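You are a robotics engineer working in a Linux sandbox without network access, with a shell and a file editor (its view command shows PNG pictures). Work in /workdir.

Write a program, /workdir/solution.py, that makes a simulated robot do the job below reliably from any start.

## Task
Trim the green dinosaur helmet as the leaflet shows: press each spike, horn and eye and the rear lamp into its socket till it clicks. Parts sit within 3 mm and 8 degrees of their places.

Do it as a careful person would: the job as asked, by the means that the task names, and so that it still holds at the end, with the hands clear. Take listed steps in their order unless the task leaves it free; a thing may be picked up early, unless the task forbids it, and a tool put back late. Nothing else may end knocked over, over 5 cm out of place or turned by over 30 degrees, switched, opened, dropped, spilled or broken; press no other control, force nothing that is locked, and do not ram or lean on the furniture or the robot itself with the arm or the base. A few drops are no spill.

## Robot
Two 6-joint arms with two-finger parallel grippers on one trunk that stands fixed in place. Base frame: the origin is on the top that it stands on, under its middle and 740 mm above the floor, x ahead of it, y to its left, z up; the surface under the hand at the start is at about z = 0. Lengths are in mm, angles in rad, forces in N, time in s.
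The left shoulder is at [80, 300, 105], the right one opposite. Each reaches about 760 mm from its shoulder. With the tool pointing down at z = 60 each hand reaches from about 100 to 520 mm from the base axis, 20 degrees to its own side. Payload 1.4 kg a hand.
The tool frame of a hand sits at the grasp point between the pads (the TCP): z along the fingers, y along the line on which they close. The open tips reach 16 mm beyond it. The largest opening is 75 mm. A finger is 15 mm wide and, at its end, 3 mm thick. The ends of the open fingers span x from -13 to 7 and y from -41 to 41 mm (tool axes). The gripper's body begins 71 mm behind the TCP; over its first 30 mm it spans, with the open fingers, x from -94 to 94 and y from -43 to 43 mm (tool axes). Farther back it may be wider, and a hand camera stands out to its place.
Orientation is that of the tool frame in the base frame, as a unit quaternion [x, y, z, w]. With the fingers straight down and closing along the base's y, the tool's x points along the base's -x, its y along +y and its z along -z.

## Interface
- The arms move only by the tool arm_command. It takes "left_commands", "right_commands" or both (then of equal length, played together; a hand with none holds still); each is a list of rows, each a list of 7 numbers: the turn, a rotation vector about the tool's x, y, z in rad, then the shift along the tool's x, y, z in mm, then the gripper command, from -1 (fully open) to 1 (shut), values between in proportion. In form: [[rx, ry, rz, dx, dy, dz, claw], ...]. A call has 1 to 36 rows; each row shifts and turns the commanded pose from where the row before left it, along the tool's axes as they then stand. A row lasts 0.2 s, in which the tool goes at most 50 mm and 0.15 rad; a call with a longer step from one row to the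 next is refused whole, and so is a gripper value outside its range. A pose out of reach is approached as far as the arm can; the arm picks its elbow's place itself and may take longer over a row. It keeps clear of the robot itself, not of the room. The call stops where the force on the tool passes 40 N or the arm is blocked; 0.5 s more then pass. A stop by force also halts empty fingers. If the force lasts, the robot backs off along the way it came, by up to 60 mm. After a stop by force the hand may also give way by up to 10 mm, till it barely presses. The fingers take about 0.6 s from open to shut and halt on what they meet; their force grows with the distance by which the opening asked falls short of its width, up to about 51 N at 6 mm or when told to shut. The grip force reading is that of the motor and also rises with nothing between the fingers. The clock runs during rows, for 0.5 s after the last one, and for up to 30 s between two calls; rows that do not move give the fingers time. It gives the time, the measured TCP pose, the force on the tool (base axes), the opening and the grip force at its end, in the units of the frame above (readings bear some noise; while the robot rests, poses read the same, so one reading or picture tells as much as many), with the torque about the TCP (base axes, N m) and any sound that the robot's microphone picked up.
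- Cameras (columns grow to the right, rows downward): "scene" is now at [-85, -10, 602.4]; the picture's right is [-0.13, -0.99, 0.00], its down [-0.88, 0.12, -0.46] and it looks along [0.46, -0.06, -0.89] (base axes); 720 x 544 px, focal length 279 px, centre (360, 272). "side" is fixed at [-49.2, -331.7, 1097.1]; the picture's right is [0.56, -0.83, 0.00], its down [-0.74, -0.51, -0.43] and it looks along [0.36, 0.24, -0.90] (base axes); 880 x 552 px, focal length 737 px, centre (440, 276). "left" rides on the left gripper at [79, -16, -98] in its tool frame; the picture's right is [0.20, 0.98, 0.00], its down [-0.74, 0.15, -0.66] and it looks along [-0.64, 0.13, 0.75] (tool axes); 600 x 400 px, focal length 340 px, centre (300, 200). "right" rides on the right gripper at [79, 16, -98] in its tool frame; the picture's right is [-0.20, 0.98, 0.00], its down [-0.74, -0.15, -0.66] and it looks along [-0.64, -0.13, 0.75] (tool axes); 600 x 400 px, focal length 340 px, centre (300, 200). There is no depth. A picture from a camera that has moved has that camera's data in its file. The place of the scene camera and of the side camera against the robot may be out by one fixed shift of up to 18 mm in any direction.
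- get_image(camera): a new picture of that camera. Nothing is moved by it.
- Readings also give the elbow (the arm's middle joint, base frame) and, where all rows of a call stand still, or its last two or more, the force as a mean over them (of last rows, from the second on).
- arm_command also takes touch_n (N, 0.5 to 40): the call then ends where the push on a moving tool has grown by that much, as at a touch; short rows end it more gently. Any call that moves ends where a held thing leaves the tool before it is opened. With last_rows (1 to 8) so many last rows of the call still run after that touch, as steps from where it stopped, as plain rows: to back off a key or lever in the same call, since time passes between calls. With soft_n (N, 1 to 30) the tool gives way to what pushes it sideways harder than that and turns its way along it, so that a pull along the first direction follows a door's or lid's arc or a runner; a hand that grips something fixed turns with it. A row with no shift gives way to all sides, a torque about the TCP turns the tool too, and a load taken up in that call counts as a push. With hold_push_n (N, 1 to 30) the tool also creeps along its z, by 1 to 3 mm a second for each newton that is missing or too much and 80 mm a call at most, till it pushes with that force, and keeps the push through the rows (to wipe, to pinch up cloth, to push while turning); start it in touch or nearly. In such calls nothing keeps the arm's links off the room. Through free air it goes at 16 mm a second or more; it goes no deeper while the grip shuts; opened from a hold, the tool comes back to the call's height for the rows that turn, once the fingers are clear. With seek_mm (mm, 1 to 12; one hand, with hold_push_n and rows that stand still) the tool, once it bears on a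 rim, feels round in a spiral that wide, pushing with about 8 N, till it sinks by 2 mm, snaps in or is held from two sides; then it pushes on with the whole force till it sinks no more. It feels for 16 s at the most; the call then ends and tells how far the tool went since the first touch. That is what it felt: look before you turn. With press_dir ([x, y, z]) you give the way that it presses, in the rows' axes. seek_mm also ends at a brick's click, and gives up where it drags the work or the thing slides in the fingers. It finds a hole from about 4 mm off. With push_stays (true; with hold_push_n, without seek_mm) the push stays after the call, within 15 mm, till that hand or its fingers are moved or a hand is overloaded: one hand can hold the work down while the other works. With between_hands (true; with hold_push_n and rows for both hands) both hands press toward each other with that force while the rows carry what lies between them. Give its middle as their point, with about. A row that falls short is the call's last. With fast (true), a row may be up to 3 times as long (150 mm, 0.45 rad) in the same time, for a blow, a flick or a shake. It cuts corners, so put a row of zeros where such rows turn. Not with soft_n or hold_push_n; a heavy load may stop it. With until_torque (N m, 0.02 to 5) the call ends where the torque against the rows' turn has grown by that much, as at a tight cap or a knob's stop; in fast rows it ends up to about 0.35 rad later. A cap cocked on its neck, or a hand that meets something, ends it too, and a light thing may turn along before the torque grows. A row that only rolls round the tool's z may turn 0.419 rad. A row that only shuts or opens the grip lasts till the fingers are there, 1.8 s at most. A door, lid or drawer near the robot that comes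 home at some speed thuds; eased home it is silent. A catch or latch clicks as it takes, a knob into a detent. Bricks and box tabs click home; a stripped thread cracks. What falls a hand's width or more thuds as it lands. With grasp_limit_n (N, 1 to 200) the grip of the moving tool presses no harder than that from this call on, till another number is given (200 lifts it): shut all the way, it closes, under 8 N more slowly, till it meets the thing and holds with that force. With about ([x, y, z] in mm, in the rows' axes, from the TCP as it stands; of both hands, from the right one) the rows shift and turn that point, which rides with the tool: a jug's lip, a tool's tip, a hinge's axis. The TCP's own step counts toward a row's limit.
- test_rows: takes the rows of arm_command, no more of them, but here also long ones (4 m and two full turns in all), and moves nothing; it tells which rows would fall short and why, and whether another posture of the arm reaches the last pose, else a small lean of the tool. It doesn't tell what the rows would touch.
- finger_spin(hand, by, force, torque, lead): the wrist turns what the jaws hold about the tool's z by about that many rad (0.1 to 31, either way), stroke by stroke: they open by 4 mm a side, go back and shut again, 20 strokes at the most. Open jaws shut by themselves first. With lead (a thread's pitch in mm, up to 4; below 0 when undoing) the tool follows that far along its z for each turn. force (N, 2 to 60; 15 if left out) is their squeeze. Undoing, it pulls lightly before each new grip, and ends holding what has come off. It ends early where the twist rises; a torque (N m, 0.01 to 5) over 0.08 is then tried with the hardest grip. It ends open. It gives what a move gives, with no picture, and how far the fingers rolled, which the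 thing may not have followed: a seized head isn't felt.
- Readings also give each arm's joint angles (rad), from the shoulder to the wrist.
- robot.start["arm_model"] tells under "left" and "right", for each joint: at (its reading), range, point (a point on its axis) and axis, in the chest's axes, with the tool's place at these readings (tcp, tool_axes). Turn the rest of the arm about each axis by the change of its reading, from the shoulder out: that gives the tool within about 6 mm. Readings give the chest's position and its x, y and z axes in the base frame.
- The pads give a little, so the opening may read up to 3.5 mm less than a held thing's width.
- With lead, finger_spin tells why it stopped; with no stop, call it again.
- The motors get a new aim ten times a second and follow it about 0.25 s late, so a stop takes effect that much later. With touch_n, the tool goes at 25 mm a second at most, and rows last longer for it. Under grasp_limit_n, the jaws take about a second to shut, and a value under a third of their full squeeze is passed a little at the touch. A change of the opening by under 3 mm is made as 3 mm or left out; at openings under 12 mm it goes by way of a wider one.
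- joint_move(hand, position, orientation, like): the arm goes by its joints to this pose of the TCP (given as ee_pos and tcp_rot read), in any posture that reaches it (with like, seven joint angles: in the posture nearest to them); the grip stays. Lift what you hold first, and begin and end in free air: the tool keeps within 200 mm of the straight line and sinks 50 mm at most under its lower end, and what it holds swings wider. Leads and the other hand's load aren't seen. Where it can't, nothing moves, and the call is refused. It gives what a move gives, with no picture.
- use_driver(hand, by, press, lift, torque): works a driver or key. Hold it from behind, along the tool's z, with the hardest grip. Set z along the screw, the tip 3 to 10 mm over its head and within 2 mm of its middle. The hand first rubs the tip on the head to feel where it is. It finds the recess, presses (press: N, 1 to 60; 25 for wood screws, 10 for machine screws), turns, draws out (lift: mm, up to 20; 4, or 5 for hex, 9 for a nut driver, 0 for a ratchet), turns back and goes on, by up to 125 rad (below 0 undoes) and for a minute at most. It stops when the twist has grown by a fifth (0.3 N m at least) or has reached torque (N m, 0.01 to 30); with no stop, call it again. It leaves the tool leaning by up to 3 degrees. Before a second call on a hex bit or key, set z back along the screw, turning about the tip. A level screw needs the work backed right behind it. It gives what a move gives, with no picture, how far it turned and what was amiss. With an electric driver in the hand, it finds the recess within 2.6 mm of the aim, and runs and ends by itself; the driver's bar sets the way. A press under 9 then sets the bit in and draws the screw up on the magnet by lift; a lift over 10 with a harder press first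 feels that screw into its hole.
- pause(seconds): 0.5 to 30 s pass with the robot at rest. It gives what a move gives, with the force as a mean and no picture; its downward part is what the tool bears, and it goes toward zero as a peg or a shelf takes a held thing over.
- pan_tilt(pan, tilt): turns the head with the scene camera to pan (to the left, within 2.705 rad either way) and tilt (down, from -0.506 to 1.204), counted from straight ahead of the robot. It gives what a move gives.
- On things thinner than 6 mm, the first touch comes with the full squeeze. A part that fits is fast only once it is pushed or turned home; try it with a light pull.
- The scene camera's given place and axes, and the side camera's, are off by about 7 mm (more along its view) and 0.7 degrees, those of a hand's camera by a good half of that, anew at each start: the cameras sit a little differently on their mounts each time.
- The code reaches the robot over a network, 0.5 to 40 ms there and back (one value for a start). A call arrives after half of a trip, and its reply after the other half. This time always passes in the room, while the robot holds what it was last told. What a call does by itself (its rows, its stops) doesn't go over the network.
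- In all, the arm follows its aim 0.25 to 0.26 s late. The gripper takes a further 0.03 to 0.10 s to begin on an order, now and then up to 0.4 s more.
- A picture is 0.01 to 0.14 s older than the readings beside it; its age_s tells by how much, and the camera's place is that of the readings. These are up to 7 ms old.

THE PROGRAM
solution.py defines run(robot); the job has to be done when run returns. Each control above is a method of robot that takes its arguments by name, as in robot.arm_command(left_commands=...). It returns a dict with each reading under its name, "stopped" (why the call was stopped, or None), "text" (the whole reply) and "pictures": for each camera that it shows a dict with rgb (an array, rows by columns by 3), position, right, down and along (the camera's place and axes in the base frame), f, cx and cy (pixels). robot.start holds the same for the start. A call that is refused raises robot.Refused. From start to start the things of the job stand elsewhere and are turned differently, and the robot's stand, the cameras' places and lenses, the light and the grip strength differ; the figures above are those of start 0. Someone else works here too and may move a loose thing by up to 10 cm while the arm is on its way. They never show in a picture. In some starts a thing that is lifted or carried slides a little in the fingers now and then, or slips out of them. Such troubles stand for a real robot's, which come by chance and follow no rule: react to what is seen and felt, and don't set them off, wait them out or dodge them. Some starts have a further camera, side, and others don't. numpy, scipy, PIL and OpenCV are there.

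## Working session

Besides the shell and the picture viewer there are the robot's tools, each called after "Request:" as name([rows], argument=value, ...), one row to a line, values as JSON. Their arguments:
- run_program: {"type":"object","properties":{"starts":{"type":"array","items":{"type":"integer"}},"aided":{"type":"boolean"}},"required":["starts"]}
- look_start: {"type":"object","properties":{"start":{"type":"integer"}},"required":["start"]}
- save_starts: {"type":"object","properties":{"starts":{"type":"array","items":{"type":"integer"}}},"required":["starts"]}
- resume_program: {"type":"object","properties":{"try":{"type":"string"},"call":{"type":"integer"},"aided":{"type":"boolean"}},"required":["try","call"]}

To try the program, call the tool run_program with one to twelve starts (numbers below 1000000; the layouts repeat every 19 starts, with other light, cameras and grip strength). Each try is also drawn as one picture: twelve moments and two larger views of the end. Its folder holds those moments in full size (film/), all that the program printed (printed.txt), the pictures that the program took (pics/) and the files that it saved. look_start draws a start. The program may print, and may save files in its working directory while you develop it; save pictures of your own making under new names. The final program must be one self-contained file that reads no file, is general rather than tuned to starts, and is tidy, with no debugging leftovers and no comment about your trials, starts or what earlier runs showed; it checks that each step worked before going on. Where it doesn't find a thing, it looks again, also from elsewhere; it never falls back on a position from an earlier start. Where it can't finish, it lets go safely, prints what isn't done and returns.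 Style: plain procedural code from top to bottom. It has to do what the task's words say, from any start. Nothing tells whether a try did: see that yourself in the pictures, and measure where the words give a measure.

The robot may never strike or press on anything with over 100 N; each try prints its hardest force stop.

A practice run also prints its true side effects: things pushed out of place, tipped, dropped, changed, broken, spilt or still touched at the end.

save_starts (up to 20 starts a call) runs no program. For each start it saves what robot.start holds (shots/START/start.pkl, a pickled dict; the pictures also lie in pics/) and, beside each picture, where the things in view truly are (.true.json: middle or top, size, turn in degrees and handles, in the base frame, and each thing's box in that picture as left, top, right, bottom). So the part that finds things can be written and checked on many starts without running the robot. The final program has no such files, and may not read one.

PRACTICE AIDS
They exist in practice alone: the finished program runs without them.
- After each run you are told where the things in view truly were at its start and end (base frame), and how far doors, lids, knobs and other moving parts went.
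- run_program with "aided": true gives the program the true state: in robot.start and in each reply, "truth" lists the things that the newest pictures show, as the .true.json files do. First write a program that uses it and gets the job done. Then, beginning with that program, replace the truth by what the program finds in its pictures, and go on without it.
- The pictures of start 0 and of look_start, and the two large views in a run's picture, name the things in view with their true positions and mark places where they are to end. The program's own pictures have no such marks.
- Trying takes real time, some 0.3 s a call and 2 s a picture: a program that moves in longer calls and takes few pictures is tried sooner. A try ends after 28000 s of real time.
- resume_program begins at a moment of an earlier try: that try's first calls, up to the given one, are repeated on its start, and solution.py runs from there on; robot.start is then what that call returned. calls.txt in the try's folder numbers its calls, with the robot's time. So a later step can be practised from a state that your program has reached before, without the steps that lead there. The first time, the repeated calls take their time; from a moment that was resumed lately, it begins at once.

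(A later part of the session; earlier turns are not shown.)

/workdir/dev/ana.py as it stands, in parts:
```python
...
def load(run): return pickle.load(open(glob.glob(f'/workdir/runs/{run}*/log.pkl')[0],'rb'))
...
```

View /workdir/v/a.png

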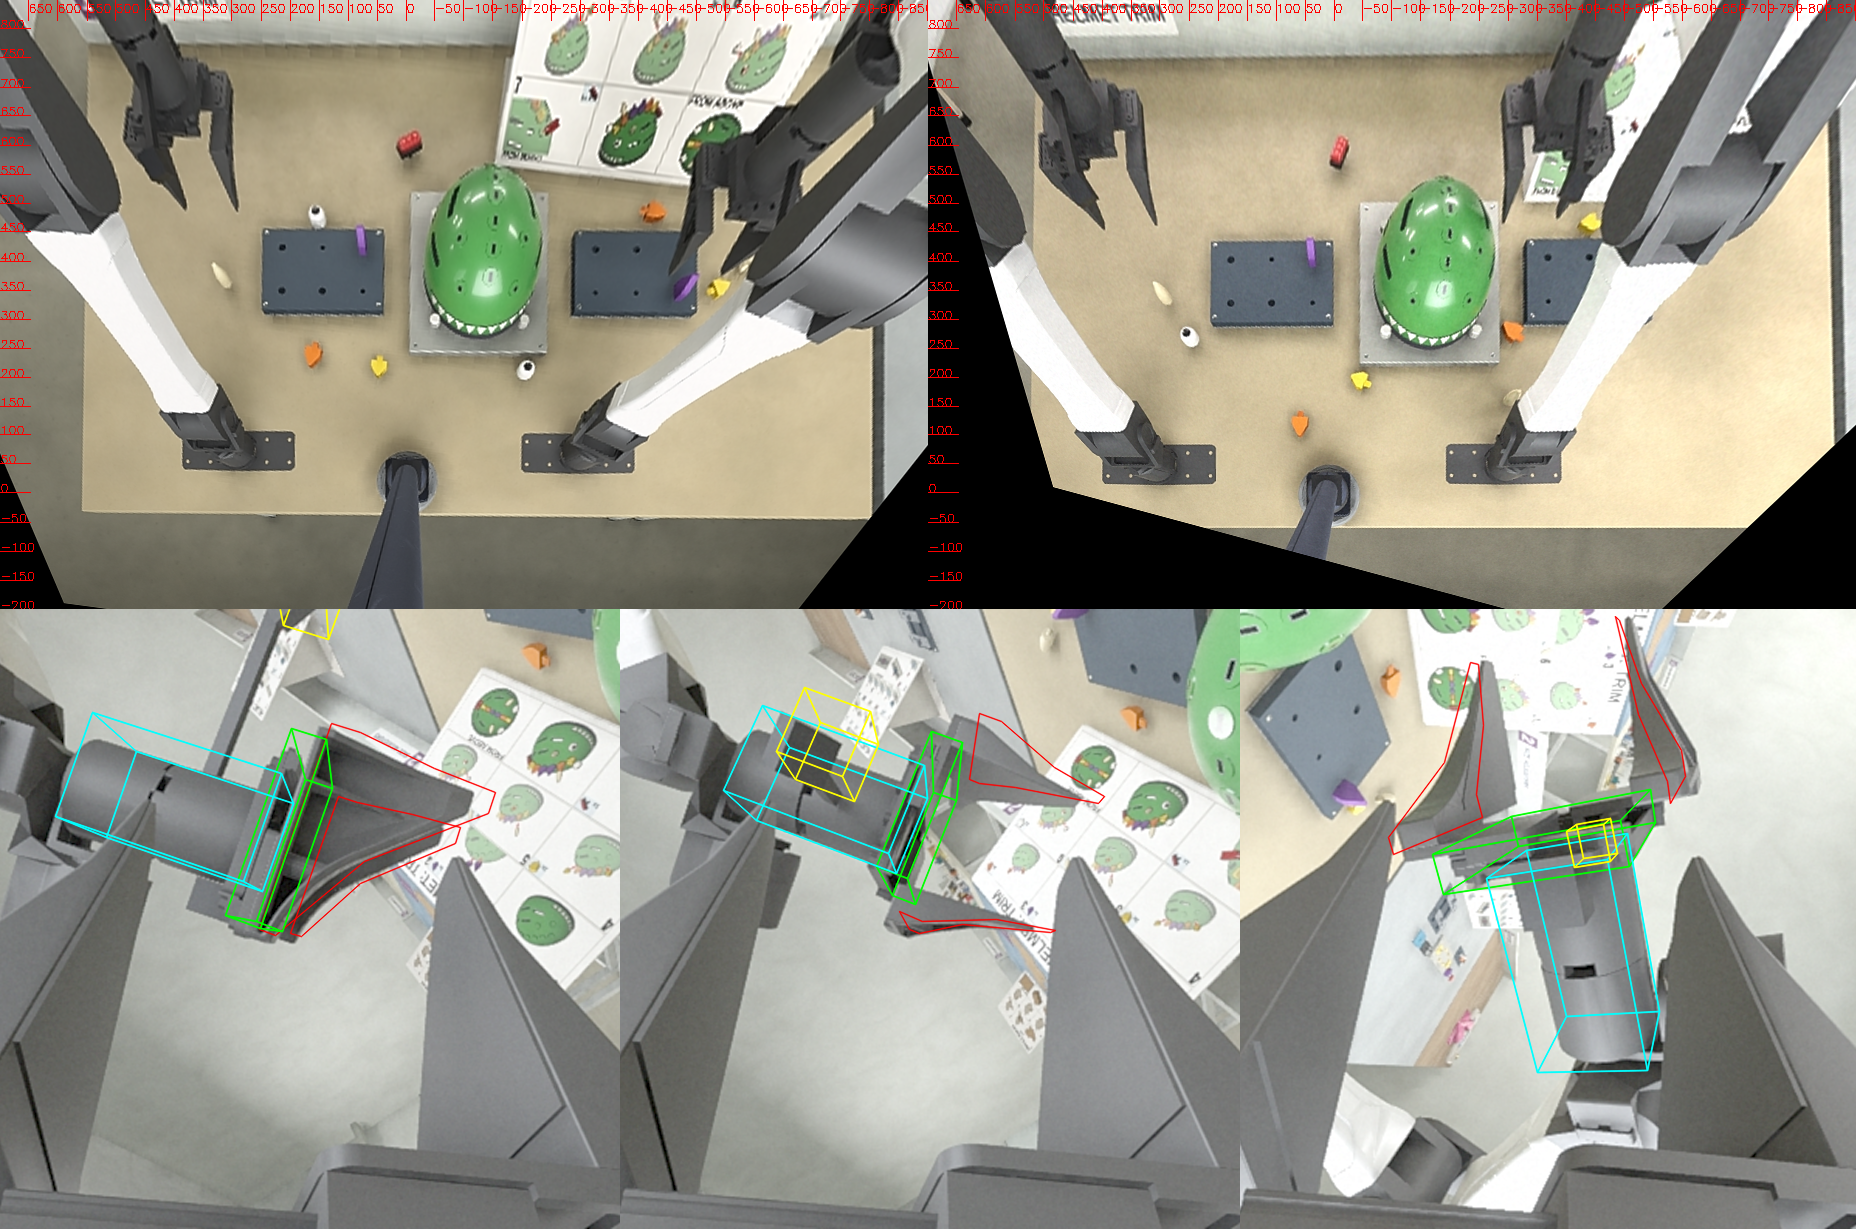

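```bash
cd /workdir; ls; ls dev runs; cat dev/kin.py; cat dev/xutil.py; cat dev/xmove.py
```

```text
dev
pics
runs
shots
solution.py
start0
v
dev:
ana.py
ba1.py
ba2.pkl
ba2.py
ba3.pkl
ba3.py
exp1.py
exp2.py
exp3.py
exp4.py
exp5.py
exp6.py
fing.py
geo1.py
kin.py
unw.py
xmove.py
xutil.py

runs:
002_start17
003_start0
004_start0
005_start0
006_start0
007_start0
008_start0
import time
import numpy as np
import cv2
from scipy.spatial.transform import Rotation

SIDE = {'left': 1.0, 'right': -1.0}
Q_LOW = np.array([-2.583, -1.536, 0.035, -1.536, 0.035, -2.059])
Q_HIGH = np.array([3.019, 2.059, 3.054, 1.536, 3.107, 2.059])
UPPER, FORE, FORE_BEND = 264.0, np.hypot(245.0, 60.0), np.arctan2(60.0, 245.0)
WRIST, TCP_FROM_WRIST = 74.0, np.array([44.0, 0.0, 166.3])
DOWN = np.diag([-1.0, 1.0, -1.0])
EX, EY, EZ = np.eye(3)


def unit(v):
    v = np.asarray(v, float)
    return v / max(np.linalg.norm(v), 1e-12)


def rot(v):
    return cv2.Rodrigues(np.asarray(v, float).reshape(3, 1))[0]


def rotvec(R):
    return Rotation.from_matrix(R).as_rotvec()


def pose(R=np.eye(3), p=(0, 0, 0)):
    T = np.eye(4)
    T[:3, :3] = R
    T[:3, 3] = p
    return T


def inv(T):
    return pose(T[:3, :3].T, -T[:3, :3].T @ T[:3, 3])


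def apply(T, pts):
    return np.asarray(pts, float) @ T[:3, :3].T + T[:3, 3]


def fk(hand, q, links=False):
    s = SIDE[hand]
    Rz = rot(EZ * -s * q[0])
    shoulder = np.array([60.0, 300.0 * s, 105.0]) + Rz @ (20.0, 0, 0)
    elbow = shoulder + Rz @ (UPPER * np.sin(q[1]), 0, UPPER * np.cos(q[1]))
    a = q[1] + q[2] - FORE_BEND
    bend = elbow + Rz @ (FORE * np.sin(a), 0, FORE * np.cos(a))
    R = Rz @ rot(EY * (q[1] + q[2] + q[3] - np.pi))
    wrist = bend - WRIST * R[:, 2]
    R = R @ rot(EX * s * (q[4] - np.pi / 2)) @ rot(EZ * s * q[5]) @ DOWN
    T = pose(R, wrist + R @ TCP_FROM_WRIST)
    return (T, np.array([shoulder, elbow, bend, wrist])) if links else T


def ik(hand, T):
    """Joint angles for a tool pose (elbow up), or None if it lies beyond the arm's length."""
    s = SIDE[hand]
    R = T[:3, :3]
    w = T[:3, 3] - R @ TCP_FROM_WRIST - (60.0, 300.0 * s, 105.0)
    az = np.arctan2(w[1], w[0])
    Rz = rot(EZ * az)
    z = Rz.T @ R[:, 2]
    pitch = np.arctan2(z[0], z[2])
    if pitch < -0.3:
        pitch += 2 * np.pi
    r = np.hypot(w[0], w[1]) - 20.0 - WRIST * np.sin(pitch)
    h = w[2] - WRIST * np.cos(pitch)
    c = (r * r + h * h - UPPER ** 2 - FORE ** 2) / (2 * UPPER * FORE)
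    if abs(c) > 1:
        return None
    e = np.arccos(c)
    q1 = np.arctan2(r, h) - np.arctan2(FORE * np.sin(e), UPPER + FORE * np.cos(e))
    q2 = e + FORE_BEND
    lean = np.arcsin(np.clip(z[1], -1, 1))
    M = (Rz @ rot(EY * (pitch - np.pi)) @ rot(EX * lean)).T @ R @ DOWN
    return np.array([-s * az, q1, q2, pitch - q1 - q2, np.pi / 2 + s * lean, s * np.arctan2(M[1, 0], M[0, 0])])


def joint_margin(q):
    return -1.0 if q is None else float(np.minimum(q - Q_LOW, Q_HIGH - q).min())


def tool_pose(reply, hand):
    return pose(Rotation.from_quat(reply[hand + '_tcp_rot']).as_matrix(), reply[hand + '_ee_pos'])


def joints(reply, hand):
    return np.delete(np.array(reply[hand + '_joint angles'], float), 2)


def cam_pose(pic):
    R = np.array([pic['right'], pic['down'], pic['along']], float).T
    u, _, vt = np.linalg.svd(R)
    return pose(u @ vt, pic['position'])


def mount(hand):
    s = SIDE[hand]
    R = np.array([[0.2035 * s, 0.979, 0.0], [-0.738, 0.1535 * s, -0.657], [-0.6435, 0.134 * s, 0.754]]).T
    u, _, vt = np.linalg.svd(R)
    return pose(u @ vt, (78.6, -16.3 * s, -98.0))

import pickle, os
np.set_printoptions(precision=1, suppress=True, linewidth=200)
LOG = []
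def look_pose(hand, c, target, px=(300, 110)):
    d = unit(np.asarray(target, float) - c)
    v = unit([(px[0] - 300) / 340, (px[1] - 200) / 340, 1])
    R0 = Rotation.align_vectors([d], [v])[0].as_matrix()
    best = None
    for a in np.arange(0, 6.28, .05):
        T = pose(rot(d * a) @ R0, c) @ inv(mount(hand))
        m = joint_margin(ik(hand, T))
        if best is None or m > best[0]:
            best = (m, T)
    return best
def jm(robot, hand, T):
    q = ik(hand, T)
    assert joint_margin(q) > 0, q
    t = time.time()
    r = robot.joint_move(hand=hand, position=T[:3, 3].tolist(), orientation=Rotation.from_matrix(T[:3, :3]).as_quat().tolist(), like=np.insert(q, 2, 0).tolist())
    if r['stopped']: print('STOP', r['stopped'])
    return r
def snap(robot, cam, tag):
    t = time.time()
    r = robot.get_image(camera=cam)

    LOG.append((tag, cam, r))
    return r

OFF = {'right': np.radians([-0.14, -1.43, 2.02, -2.3, -1.7, -2.97]), 'left': np.radians([-0.93, 2.05, -2.13, 3.79, -0.3, -3.13])}
CMD, GRIP, LAST = {}, {'left': -1, 'right': -1}, {}
HW = pose(p=(370, -120, 0))
def sock(j):
    c = [(-81.32, 109.86, -.75), (-55.67, 127.61, -.48), (-26.03, 138.2, -.21), (5.54, 140.88, .04), (36.73, 135.44, .3), (65.26, 122.27, .57), (91.75, 99.3, .87)][j]
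    return HW @ pose(rot(EY * c[2]), (c[0], 0, c[1]))
def true(hand, r=None):
    return fk(hand, joints(r or LAST['r'], hand) + OFF[hand])
def note(r):
    LAST['r'] = r
    return r
def jump(robot, hand, T):
    q = ik(hand, T) - OFF[hand]
    CMD[hand] = q
    return note(jm(robot, hand, fk(hand, q)))
def rows_to(hand, q, step=25, n=None):
    A, B = fk(hand, CMD[hand]), fk(hand, q)
    D = inv(A) @ B
    v = rotvec(D[:3, :3])
    n = n or int(max(np.linalg.norm(D[:3, 3]) / step, np.linalg.norm(v) / .1)) + 1
    rows, prev = [], np.eye(4)
    for k in range(1, n + 1):
        cur = pose(rot(v * k / n), D[:3, 3] * k / n); d = inv(prev) @ cur; prev = cur
        rows.append([*rotvec(d[:3, :3]), *d[:3, 3], GRIP[hand]])
    return [[float(a) for a in r] for r in rows]
def goq(robot, hand, q, step=25, **kw):
    rows = rows_to(hand, q, step); CMD[hand] = q
    return note(robot.arm_command(**{hand + '_commands': rows}, **kw))
def line(robot, hand, T, step=25, **kw):
    return goq(robot, hand, ik(hand, T) - OFF[hand], step, **kw)
def settle(robot, hand, T, n=5, verbose=True):
    goal = ik(hand, T) - OFF[hand]
    d = np.radians([.25, .45, .5, .5, .5, .4])
    for k in range(n):
        q = joints(LAST['r'], hand); e = goal - q; E = inv(T) @ true(hand)
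        if verbose: print('  settle', E[:3, 3], 'e', np.degrees(e).round(2).tolist(), 'lag', np.degrees(CMD[hand] - q).round(2).tolist())
        if np.linalg.norm(E[:3, 3]) < .6: break
        lag = CMD[hand] - q
        c = np.where(abs(e) < .0012, CMD[hand], np.where(lag * np.sign(e) > d, CMD[hand] + e, goal + np.sign(e) * d))
        goq(robot, hand, c)
def grip(robot, hand, w, **kw):
    GRIP[hand] = 1 - w / 37.5
    r = note(robot.arm_command(**{hand + '_commands': [[0, 0, 0, 0, 0, 0, GRIP[hand]]]}, **kw))
    print('grip', r[hand + '_grip_width'], r[hand + '_gripper_force'])
    return r
def show(r, hand, tag, ref=None):
    T = true(hand, r)
    if ref is not None: T = inv(ref) @ T
    extra = [l for l in r['text'].split('\n') if not l.startswith(('time', 'left_', 'right_', 'chest', 'head', 'left joints', 'right joints'))]
    print(tag, r['time'], T[:3, 3], 'F', r[hand + '_contact_force'], r[hand + '_moment'], r[hand + '_grip_width'], extra)
def truth(r, name, near):
    t = min((t for t in r['truth'] if name in t['name']), key=lambda t: np.linalg.norm(np.array(t['centre']) - near))
    print('   truth', t['centre'], t['yaw'], t['tilt'], t['foot_top_z'])
```

```bash
cd /workdir; cat dev/ana.py; cat dev/ba3.py; cat dev/unw.py; cat dev/geo1.py
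```

```text
import sys;sys.path.insert(0,'/workdir/dev')
import pickle,cv2,numpy as np,glob,json
np.set_printoptions(precision=2,suppress=True,linewidth=180)
def load(run): return pickle.load(open(glob.glob(f'/workdir/runs/{run}*/log.pkl')[0],'rb'))
def sheet(ims,cols,path='/workdir/v/a.png'):
    h=max(i.shape[0] for i in ims);w=max(i.shape[1] for i in ims)
    rows=(len(ims)+cols-1)//cols
    S=np.zeros((rows*h,cols*w,3),np.uint8)
    for k,i in enumerate(ims):
        S[k//cols*h:k//cols*h+i.shape[0],k%cols*w:k%cols*w+i.shape[1]]=i
    cv2.imwrite(path,S[:,:,::-1])
def crop(im,c,r,z):
    M=np.array([[z,0,z*(r-c[0])],[0,z,z*(r-c[1])]],float)
    return cv2.warpAffine(im,M,(int(2*r*z),int(2*r*z)),flags=cv2.INTER_CUBIC)
def label(im,t):
    im=np.ascontiguousarray(im).copy();cv2.putText(im,str(t),(4,16),0,.55,(0,0,0),3);cv2.putText(im,str(t),(4,16),0,.55,(255,255,0),1);return im
from ba1 import *
import scipy.sparse as sp
def sample(ch,u): return cv2.remap(ch,u[...,0].astype(np.float32),u[...,1].astype(np.float32),cv2.INTER_LINEAR,borderMode=cv2.BORDER_REPLICATE)
def fmask(hand):
    m=np.zeros((400,600),np.uint8);M=inv(mount(hand))
    for s in (-1,1):
        pts=np.array([(7,0,18),(-4,0,18),(7,4,18),(7,10,-16),(7,25,-54),(7,25,-64),(7,0,-64),(-94,0,-62),(-47,0,-33)])+(0,37.5,0)
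        q=apply(M,pts*(1,s,1));u=q[:,:2]/q[:,2:]*339.8+(299.5,199.5)
        cv2.fillConvexPoly(m,cv2.convexHull(u.astype(np.int32)),1)
    m[340:]=1
    return cv2.dilate(m,np.ones((29,29)))
FM={h:fmask(h) for h in SIDE}
def search(ch,u,n,R,minstr):
    t=np.arange(-R-1,R+1.01,.5);tg=n[:,::-1]*(1,-1)
    pr=sum(sample(ch,u[:,None]+t[None,:,None]*n[:,None]+k*tg[:,None]) for k in (-1,0,1))/3
    d=(pr[:,:-2]-pr[:,2:]);t=t[1:-1]
    k=(d*np.exp(-(t/R)**2/2))[:,1:-1].argmax(1)+1;i=np.arange(len(u))
    a,b,c=d[i,k-1],d[i,k],d[i,k+1]
    off=t[k]+.5*np.clip((a-c)/(2*(a-2*b+c)-1e-6),-1,1)
    return off,(b>minstr)&(b>=a)&(b>=c)
def pr2(C,P,f=339.8):
    q=apply(inv(C),P);return q[...,:2]/q[...,2:]*f+(299.5,199.5)
P0,Cs=pickle.load(open('ba2.pkl','rb'))
names={};x0=[];sig=[]
def par(n,v,s):
    v=np.atleast_1d(v).astype(float);names[n]=slice(len(x0),len(x0)+len(v));x0.extend(v);sig.extend(np.broadcast_to(s,v.shape))
par('ell',[116,94,118,20],[5,5,10,10])
for j in range(7):
    n=unit((P0[j]-EC)/AX**2);par(f's{j}',[P0[j][0],P0[j][2],np.arctan2(n[0],n[2])],[5,5,.1])
for j in (7,9):
    n=unit((P0[j]-EC)/AX**2);par(f's{j}',[*P0[j],n[0]/n[2],n[1]/n[2]],[5,5,5,.2,.2])
par('slot',[6.8,3.3,3.9,12],1);par('f',[339.8,339.8],[10,10]);par('c',[0,0],.001)
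par('plate',[140,115,12],[10,10,3])
x0=np.array(x0);sig=np.array(sig)
def sockets(x):
    S=[]
    for j in range(7):
        a=x[names[f's{j}']];S.append(pose(rot(EY*a[2]),(a[0],0,a[1])))
    for j in (7,9):
        a=x[names[f's{j}']]
        for s in (1,-1):
            n=unit([a[3],a[4]*s,1]);ex=unit(np.cross(EY,n));S.append(pose(np.array([ex,np.cross(n,ex),n]).T,a[:3]*(1,s,1)))
    return S
def model(x,eye):
    """points, outward directions, kind, facing"""
    P=[];N=[];Kd=[];Fa=[]
    a,b,r,rb=x[names['slot']]
    for j,S in enumerate(sockets(x)):
        if j<7:
            p=[(t*a,s*b,0) for s in(-1,1) for t in(-.7,-.25,.25,.7)]+[(s*a,t*b,0) for s in(-1,1) for t in(-.4,0,.4)]
            n=[(0,s,0) for s in(-1,1) for t in range(4)]+[(s,0,0) for s in(-1,1) for t in range(3)]
        else:
            t=np.arange(12)*np.pi/6;n=np.c_[np.cos(t),np.sin(t),0*t];p=n*r
        P.append(apply(S,p));N.append(-np.array(n)@S[:3,:3].T);Kd+=[0]*len(p);Fa.append(np.tile(S[:3,2],(len(p),1)))
    e=x[names['ell']];ax=e[:3];c=np.array([0,0,e[3]])
    o=(eye-c)/ax;d=np.linalg.norm(o);w=o/d;u=unit(np.cross(w,(.01,.02,1)));v=np.cross(w,u);t=np.arange(120)*np.pi/60
    q=w/d+np.sqrt(1-1/d/d)*(np.cos(t)[:,None]*u+np.sin(t)[:,None]*v);n=q/ax;n/=np.linalg.norm(n,axis=1)[:,None]
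    P.append(q*ax+c);N.append(n);Kd+=[1]*120;Fa.append(n)
    a,b,z=x[names['plate']];t=np.linspace(-.92,.92,16)
    for s in(-1,1):
        P+=[np.c_[s*a+0*t,t*b,z+0*t],np.c_[t*a,s*b+0*t,z+0*t]];N+=[np.tile((s,0,0),(16,1)),np.tile((0,s,0),(16,1))];Kd+=[2]*32;Fa+=N[-2:]
    return np.vstack(P),np.vstack(N),np.array(Kd),np.vstack(Fa)
CH=[]
for c,p in V:
    f=cv2.GaussianBlur(p['rgb'].astype(np.float32),(0,0),.6)
    CH.append((f[...,1]-.5*(f[...,0]+f[...,2]),f[...,1]-f[...,0],f[...,2]-f[...,0]))
def upd(C,x): return C@pose(rot(x[:3]),x[3:6])
def normals(C,P,N,Kd,Fa,f):
    u=pr2(C,P,f);T=np.cross(N,np.where((Kd==1)[:,None],C[:3,3]-P,np.where((Kd==2)[:,None],EZ,Fa)));T/=np.linalg.norm(T,axis=1)[:,None]
    t=pr2(C,P+.1*T,f)-u;n=t[:,::-1]*(1,-1);n/=np.linalg.norm(n,axis=1)[:,None]
    return u,n*np.sign(((pr2(C,P+.1*N,f)-u)*n).sum(1))[:,None]
def hidden(eye,P,e):
    c=np.array([0,0,e[3]]);o=(eye-c)/(e[:3]+6);d=(P-eye)/(e[:3]+6);t=np.clip(-(d@o)/(d*d).sum(1),0,1);return ((o+t[:,None]*d)**2).sum(1)<1
if __name__=='__main__':
  x=x0.copy();nx=len(x)
  for it,R in enumerate((12,10,8,8,6,6,5,4,4,3,3,2,2,2)):
    H=np.zeros((nx+6*len(Cs),)*2);g=np.zeros(len(H));st=[]
    for k,C in enumerate(Cs):
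        fi=int(V[k][0]=='right');f=x[names['f']][fi];eye=C[:3,3]
        P,N,Kd,Fa=model(x,eye);u,n=normals(C,P,N,Kd,Fa,f);d=eye-P;d/=np.linalg.norm(d,axis=1)[:,None];fc=(d*Fa).sum(1)
        ok=np.where(Kd==0,fc>.35,np.where(Kd==1,P[:,2]>45,(fc<0)&~hidden(eye,P,x[names['ell']])))&(u>4).all(1)&(u<(595,395)).all(1)
        ui=np.clip(u,0,(599,399)).astype(int);ok&=FM[V[k][0]][ui[:,1],ui[:,0]]==0
        off=np.zeros(len(P))
        for kd,ms in ((0,4),(1,4),(2,2.5)):
            o,good=search(CH[k][kd],u,n,min(R,5) if kd==0 else R*(1,1,1.5)[kd],ms);off[Kd==kd]=o[Kd==kd];ok[Kd==kd]&=good[Kd==kd]
        J=np.zeros((len(P),len(H)))
        for i in range(nx):
            y=x.copy();y[i]+=1e-4;J[:,i]=((pr2(C,model(y,eye)[0],y[names['f']][fi])-u)*n).sum(1)/1e-4
        for i in range(6):
            J[:,nx+6*k+i]=((pr2(upd(C,np.eye(6)[i]*1e-5),P,f)-u)*n).sum(1)/1e-5
        s=np.array([.4,1,1])[Kd]*max(1,R/3);w=ok/s**2/(1+(off/s/1.5)**2)
        H+=J.T@(J*w[:,None]);g+=J.T@(w*off)
        sl=slice(nx+6*k,nx+6*k+6);W=np.array([1/.06**2]*3+[1/10**2]*3);D=inv(C)@C0[k]
        H[sl,sl]+=np.diag(W);g[sl]+=W*np.r_[rotvec(D[:3,:3]),D[:3,3]]
        st.append([(int((ok&(Kd==kd)).sum()),round(float(np.median(abs(off[ok&(Kd==kd)]))),2) if (ok&(Kd==kd)).any() else 0) for kd in range(3)])
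    H[:nx,:nx]+=np.diag(1/sig**2);g[:nx]+=(x0-x)/sig**2
    d=np.linalg.solve(H,g);x+=d[:nx];Cs=[upd(C,y) for C,y in zip(Cs,d[nx:].reshape(-1,6))]
  for n,s in names.items(): print(n,x[s],np.sqrt(np.diag(np.linalg.inv(H))[s]))
  for k,C in enumerate(Cs): print(k,V[k][0],st[k],C[:3,3]-C0[k][:3,3],np.degrees(rotvec(C[:3,:3]@C0[k][:3,:3].T)))
  pickle.dump((x,Cs),open('ba3.pkl','wb'))
  ims=[]
  for k in (1,4,11,14,21,26):
    im=cv2.resize(V[k][1]['rgb'],None,fx=1,fy=1);P,N,Kd,Fa=model(x,Cs[k][:3,3])
    for u in pr2(Cs[k],P,x[names['f']][int(V[k][0]=='right')]): cv2.circle(im,tuple((u*16).astype(int)),10,(255,0,0),-1,cv2.LINE_AA,4)
    ims.append(im)
  sheet(ims,3)
from ba3 import *
x,Cs=pickle.load(open('ba3.pkl','rb'))
e=x[names['ell']];ax=e[:3];c=np.array([0,0,e[3]])
az,el=np.meshgrid(np.radians(np.arange(0,180,.125)),np.radians(np.arange(70,-8,-.125)))
acc=np.zeros(az.shape+(3,));W=np.zeros(az.shape)
good=[k for k in range(len(Cs)) if k not in (6,29,34,35,36,23,22,24)]
for s in (1,-1):
  q=np.stack([np.cos(el)*np.cos(az),s*np.cos(el)*np.sin(az),np.sin(el)],-1);P=q*ax+c;n=q/ax;n/=np.linalg.norm(n,axis=2)[...,None]
  for k in good:
    u=pr2(Cs[k],P);d=Cs[k][:3,3]-P;d/=np.linalg.norm(d,axis=2)[...,None];w=np.clip((d*n).sum(2),0,1)**6
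    w*=(u>2).all(2)&(u<(597,397)).all(2);ui=np.clip(u,0,(599,399)).astype(int);w*=FM[V[k][0]][ui[...,1],ui[...,0]]==0
    acc+=sample(V[k][1]['rgb'],u)*w[...,None];W+=w
T=(acc/(W[...,None]+1e-12)).astype(np.uint8)
m=((T[...,1].astype(int)-T[...,0]<22)&(T[...,1]<70)&(W>1e-9)).astype(np.uint8)
n,lab,st,ce=cv2.connectedComponentsWithStats(m)
from scipy.optimize import least_squares
out=[]
for k in range(1,n):
    if st[k,4]>4000 and ce[k,1]<480:
        cs=cv2.findContours((lab==k).astype(np.uint8),0,1)[0][0][:,0]
        a=np.radians(cs[:,0]*.125);l=np.radians(70-cs[:,1]*.125)
        P=np.c_[np.cos(l)*np.cos(a),np.cos(l)*np.sin(a),np.sin(l)]*ax+c
        m0=P.mean(0);vt=np.linalg.svd(P-m0)[2]
        def res(y):
            R=rot(y[:3])@vt.T;p=(P-m0)@R-(y[3],y[4],0);d=abs(p[:,:2])-(y[5]-y[7],y[6]-y[7])
            return np.r_[np.linalg.norm(np.maximum(d,0),axis=1)+np.minimum(d.max(1),0)-y[7],y[:2]*100]
        s=least_squares(res,[0,0,0,0,0,20,4,3]);R=rot(s.x[:3])@vt.T
        print(m0+R@(s.x[3],s.x[4],0),R[:,0].round(3).tolist(),R[:,2].round(3).tolist(),s.x[5:],np.std(s.fun),np.degrees([a.min(),a.max(),l.min(),l.max()]))
for a in range(0,180,10): cv2.putText(T,str(a),(a*8,12),0,.4,(255,255,0));cv2.line(T,(a*8,0),(a*8,20),(255,255,0))
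for l in range(-5,70,5): cv2.putText(T,str(l),(12,(70-l)*8),0,.4,(255,255,0));cv2.line(T,(0,(70-l)*8),(10,(70-l)*8),(255,255,0))
sheet([T],1)
# arm error model
def err_model(hand,q,y):
    T,Lk=fk(hand,q,True)
    # gravity levers about the joints
    s=SIDE[hand];az=-s*q[0];rad=np.array([np.cos(az),np.sin(az),0]);ay=np.cross(EZ,rad)
    sh,el_,be,wr=Lk;com=apply(T,(-40,0,-100))
    ms=[(1.3,(sh+el_)/2),(.35,el_),(1.0,(el_+be)/2),(.45,be),(.4,wr),(.7,com)]
    tau=lambda p,a,k:sum(m*9.81e-3*np.cross(c-p,-EZ)@a for m,c in ms[k:])
    a5=unit(np.cross(T[:3,2],wr-be+1e-9)) 
    a5=s*(rot(EZ*az)@rot(EY*(q[1]+q[2]+q[3]-np.pi)))[:,0]
    t=np.array([0,tau(sh,ay,0),tau(el_,ay,2),tau(be,ay,4),tau(wr,a5,5),tau(wr,-s*T[:3,2],5)])
    return fk(hand,q+y[:6]+y[12:18]*t+y[18:24]*np.tanh(t/.05))@mount(hand)@pose(rot(y[6:9]),y[9:12])
for hand in SIDE:
    ks=[k for k in good if V[k][0]==hand]
    Hw=pose(p=(370,-120,0))
    qs=[ik(hand,Hw@C0[k]@inv(mount(hand))) for k in ks]
    for name,pri in (('offs',[.04]*6+[.005]*3+[2.5]*3+[1e-9]*12),('flex',[.04]*6+[.005]*3+[2.5]*3+[.003,.003,.003,.02,.02,.02]+[1e-9]*6),('lash',[.04]*6+[.005]*3+[2.5]*3+[.003,.003,.003,.02,.02,.02]+[.01]*6)):
        def res(y):
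            r=[]
            for k,q in zip(ks,qs):
                D=inv(err_model(hand,q,y*pri)@inv(mount(hand)))@Hw@Cs[k]@inv(mount(hand))
                r.append(np.r_[np.degrees(rotvec(D[:3,:3]))*3,D[:3,3]])
            return np.r_[np.ravel(r),y]
        s=least_squares(res,np.zeros(24));y=s.x*pri;r=s.fun[:-24].reshape(-1,6)
        print(hand,name,'off',np.degrees(y[:6]),'mount',np.degrees(y[6:9]),y[9:12],'flex',np.degrees(y[12:18]),'lash',np.degrees(y[18:]),'\n   rms',r[:,:3].std(0)/3,r[:,3:].std(0))
from ana import *
from kin import *
OFF = {'right': np.radians([-0.14, -1.43, 2.02, -2.3, -1.7, -2.97]), 'left': np.radians([-0.93, 2.05, -2.13, 3.79, -0.3, -3.13])}
def pr(C,P,p):
    q=apply(inv(C),P);return q[...,:2]/q[...,2:]*p['f']+(p['cx']-.5,p['cy']-.5)
def rect(p,C,z,x0,x1,y0,y1,s):
    X,Y=np.meshgrid(np.arange(x1,x0,-1/s),np.arange(y1,y0,-1/s),indexing='ij')
    u=pr(C,np.stack([X,Y,0*X+z],-1),p).astype(np.float32)
    im=cv2.remap(p['rgb'],u[...,0],u[...,1],cv2.INTER_CUBIC)
    for x in range(int(x0)//50*50,int(x1),50): cv2.putText(im,str(x),(0,int((x1-x)*s)),0,.4,(255,0,0));cv2.line(im,(0,int((x1-x)*s)),(30,int((x1-x)*s)),(255,0,0))
    for y in range(int(y0)//50*50,int(y1),50): cv2.putText(im,str(y),(int((y1-y)*s),12),0,.4,(255,0,0));cv2.line(im,(int((y1-y)*s),0),(int((y1-y)*s),20),(255,0,0))
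    return im
if __name__=='__main__':
  ims=[]
  for s in (0,4):
    d=pickle.load(open(f'../shots/{s}/start.pkl','rb'));p=d['pictures']['scene']
    ims.append(rect(p,cam_pose(p),0,-200,850,-900,700,.58))
  L=load('004')
  # right gripper with a tool-frame overlay
  G=[]
  for gi,ii in ((24,25),(29,30),(34,35)):
    T=fk('right',joints(L[gi][2],'right')+OFF['right'])
    p=L[ii][2]['pictures']['left'];C=fk('left',ik('left',cam_pose(p)@inv(mount('left')))+OFF['left'])@mount('left')@pose(p=(-.8,-.9,3))
    im=cv2.resize(p['rgb'],None,fx=1.55,fy=1.55,interpolation=cv2.INTER_CUBIC);im=(255*(im/255)**.6).astype(np.uint8)
    def seg(a,b,c=(255,0,0)):
        u=(pr(C,apply(T,[a,b]),p)+.5)*1.55;cv2.line(im,tuple(u[0].astype(int)),tuple(u[1].astype(int)),c,1,cv2.LINE_AA)
    def box(lo,hi,c):
        import itertools
        v=np.array(list(itertools.product(*zip(lo,hi))))
        for a in v:
            for b in v:
                if (a!=b).sum()==1: seg(a,b,c)
    for s in (-1,1):
        P=[(7,41,16),(-4,41,16),(-47,50,-33),(-94,62.5,-60),(-94,62.5,-68),(7,62.5,-68),(7,62.5,-54),(7,47,-16),(7,41,16)]
        for a,b in zip(P,P[1:]): seg(np.array(a)*(1,s,1),np.array(b)*(1,s,1))
    box((-94,-43,-90),(6,43,-71),(0,255,0));box((-74,-30,-200),(-14,30,-90),(0,255,255));box((76,3,-124),(104,31,-96),(255,255,0))
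    G.append(im[:,155:775])
  cv2.imwrite('../v/a.png',np.vstack([np.hstack(ims)[:,:1856],np.hstack(G)[:,:1856]])[:,:,::-1])
```

View /workdir/start0/pics/000_side.png

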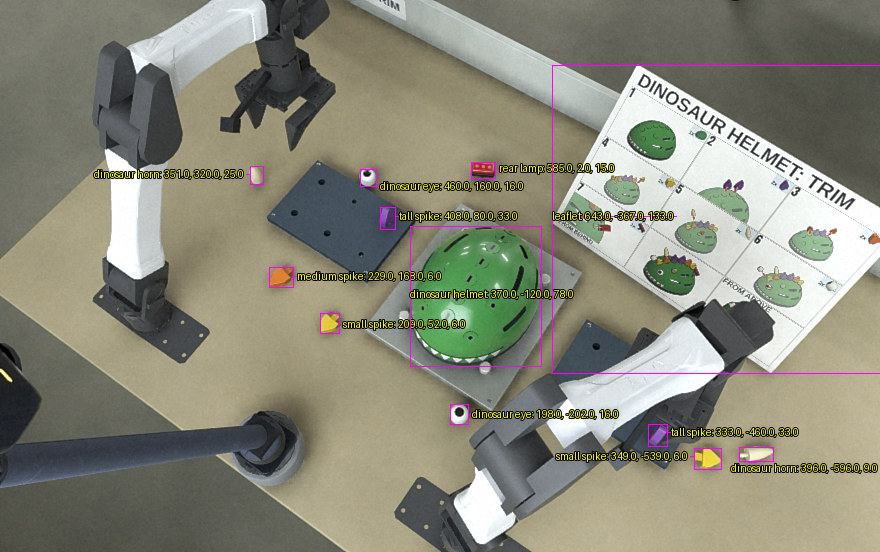

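```bash
cd /workdir/dev; python -c "
from ana import *
L=load('004')
for i,(t,c,r) in enumerate(L):
    print(i,t,c,[k for k in r.get('pictures',{})], len(r.get('truth',[])))
print(json.dumps(L[1][2]['truth'],indent=0)[:1500])
"; cat ../shots/0/pics/*scene.true.json | python -c "
import json,sys
d=json.load(sys.stdin)
for t in (d if isinstance(d,list) else d['things']): print(t)
"
```

```text
0 small left ['left'] 13
1 small left ['left'] 13
2 small left ['left'] 13
3 medium left ['left'] 13
4 medium left ['left'] 13
5 medium left ['left'] 13
6 tall left ['left'] 13
7 tall left ['left'] 13
8 tall left ['left'] 13
9 tall left ['left'] 13
10 tall left ['left'] 13
11 tall left ['left'] 13
12 eye left ['left'] 13
13 eye left ['left'] 13
14 eye left ['left'] 13
15 eye left ['left'] 13
16 horn left ['left'] 13
17 horn left ['left'] 13
18 horn left ['left'] 13
19 lamp left ['left'] 13
20 horn2 right ['right'] 12
21 horn2 right ['right'] 12
22 leaf right ['right'] 13
23 leaf right ['right'] 13
24 gpose None [] 12
25 grip left ['left'] 12
26 grip left ['left'] 12
27 grip side ['side'] 12
28 grip scene ['scene'] 12
29 gpose None [] 12
30 grip left ['left'] 12
31 grip left ['left'] 12
32 grip side ['side'] 12
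33 grip scene ['scene'] 12
34 gpose None [] 12
35 grip left ['left'] 12
36 grip left ['left'] 12
37 grip side ['side'] 12
38 grip scene ['scene'] 12
[
{
"name": "small spike",
"centre": [
209.0,
52.0,
6.0
],
"size": [
12.0,
28.0,
37.0
],
"yaw": -146.0,
"tilt": 90,
"foot_top_z": [
0.0,
12.0
]
},
{
"name": "medium spike",
"centre": [
483.0,
-426.0,
6.0
],
"size": [
12.0,
28.0,
44.0
],
"yaw": -139.0,
"tilt": 90,
"foot_top_z": [
0.0,
12.0
]
},
{
"name": "tall spike",
"centre": [
408.0,
80.0,
33.0
],
"size": [
12.0,
28.0,
52.0
],
"yaw": -90.0,
"tilt": 0,
"foot_top_z": [
7.0,
59.0
]
},
{
"name": "tall spike",
"centre": [
333.0,
-460.0,
33.0
],
"size": [
12.0,
28.0,
52.0
],
"yaw": -90.0,
"tilt": 0,
"foot_top_z": [
7.0,
59.0
]
},
{
"name": "medium spike",
"centre": [
229.0,
168.0,
6.0
],
"size": [
12.0,
28.0,
44.0
],
"yaw": -156.0,
"tilt": 90,
"foot_top_z": [
0.0,
12.0
]
},
{
"name": "small spike",
"centre": [
349.0,
-539.0,
6.0
],
"size": [
12.0,
28.0,
37.0
],
"yaw": -91.0,
"tilt": 90,
"foot_top_z": [
0.0,
12.0
]
},
{
"name": "dinosaur horn",
"centre": [
351.0,
320.0,
25.0
],
"size": [
19.0,
19.0,
50.0
],
"yaw": -135.0,
"tilt": 0,
"foot_top_z": [
0.0,
50.0
]
},
{
"name": "dinosaur horn",
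"centre": [
396.0,
-596.0,
9.0
],
"size": [
19.0,
19.0,
50.0
],
"yaw": 42.0,
"tilt": 90,
"foot_top_z": [
-4.0,
23.0
]
},
{
"name": "dinosaur eye",
"centre": [
460.0,
160.0,
16.0
],
"size": [
27.0,
27.0,
31.0
],
"yaw": -68.0,
"tilt": 0,
"foot_top_z": [
0.0,
31.0
]
},
{
"name": "dinosaur eye",
"centre": [
198.0,
-202.0,
16.0
],
"size": [
27.0,
27.0,
31.0
],
"yaw": 125.0,
"tilt": 0,
"foot_top_z": [
0.0,
31.0
]
},
{
"name": "rear lamp",
"centre": [

{'name': 'small spike', 'centre': [209.0, 52.0, 6.0], 'size': [12.0, 28.0, 37.0], 'yaw': -146.0, 'tilt': 90, 'foot_top_z': [0.0, 12.0], 'box': [314, 272, 326, 287]}
{'name': 'medium spike', 'centre': [483.0, -426.0, 6.0], 'size': [12.0, 28.0, 44.0], 'yaw': -139.0, 'tilt': 90, 'foot_top_z': [0.0, 12.0], 'box': [467, 174, 482, 184]}
{'name': 'tall spike', 'centre': [408.0, 80.0, 33.0], 'size': [12.0, 28.0, 52.0], 'yaw': -90.0, 'tilt': 0, 'foot_top_z': [7.0, 59.0], 'box': [300, 202, 307, 217]}
{'name': 'tall spike', 'centre': [333.0, -460.0, 33.0], 'size': [12.0, 28.0, 52.0], 'yaw': -90.0, 'tilt': 0, 'foot_top_z': [7.0, 59.0], 'box': [502, 204, 515, 219]}
{'name': 'medium spike', 'centre': [229.0, 168.0, 6.0], 'size': [12.0, 28.0, 44.0], 'yaw': -156.0, 'tilt': 90, 'foot_top_z': [0.0, 12.0], 'box': [266, 269, 279, 286]}
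{'name': 'small spike', 'centre': [349.0, -539.0, 6.0], 'size': [12.0, 28.0, 37.0], 'yaw': -91.0, 'tilt': 90, 'foot_top_z': [0.0, 12.0], 'box': [522, 205, 535, 216]}
{'name': 'dinosaur horn', 'centre': [351.0, 320.0, 25.0], 'size': [19.0, 19.0, 50.0], 'yaw': -135.0, 'tilt': 0, 'foot_top_z': [0.0, 50.0], 'box': [205, 231, 218, 244]}
{'name': 'dinosaur horn', 'centre': [396.0, -596.0, 9.0], 'size': [19.0, 19.0, 50.0], 'yaw': 42.0, 'tilt': 90, 'foot_top_z': [-4.0, 23.0], 'box': [536, 193, 542, 201]}
{'name': 'dinosaur eye', 'centre': [460.0, 160.0, 16.0], 'size': [27.0, 27.0, 31.0], 'yaw': -68.0, 'tilt': 0, 'foot_top_z': [0.0, 31.0], 'box': [270, 196, 281, 207]}
{'name': 'dinosaur eye', 'centre': [198.0, -202.0, 16.0], 'size': [27.0, 27.0, 31.0], 'yaw': 125.0, 'tilt': 0, 'foot_top_z': [0.0, 31.0], 'box': [417, 263, 429, 275]}
{'name': 'rear lamp', 'centre': [585.0, 2.0, 15.0], 'size': [42.0, 22.0, 29.0], 'yaw': -62.0, 'tilt': 0, 'foot_top_z': [0.0, 29.0], 'box': [321, 159, 336, 171]}
{'name': 'dinosaur helmet', 'centre': [370.0, -120.0, 78.0], 'size': [191.0, 235.0, 126.0], 'yaw': -90.0, 'tilt': 0, 'foot_top_z': [15.0, 141.0], 'box': [343, 168, 417, 255]}
{'name': 'leaflet', 'centre': [643.0, -367.0, 133.0], 'size': [420.0, 193.0, 265.0], 'yaw': -96.0, 'tilt': 0, 'foot_top_z': [0.0, 265.0], 'box': [375, 40, 547, 168]}
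```

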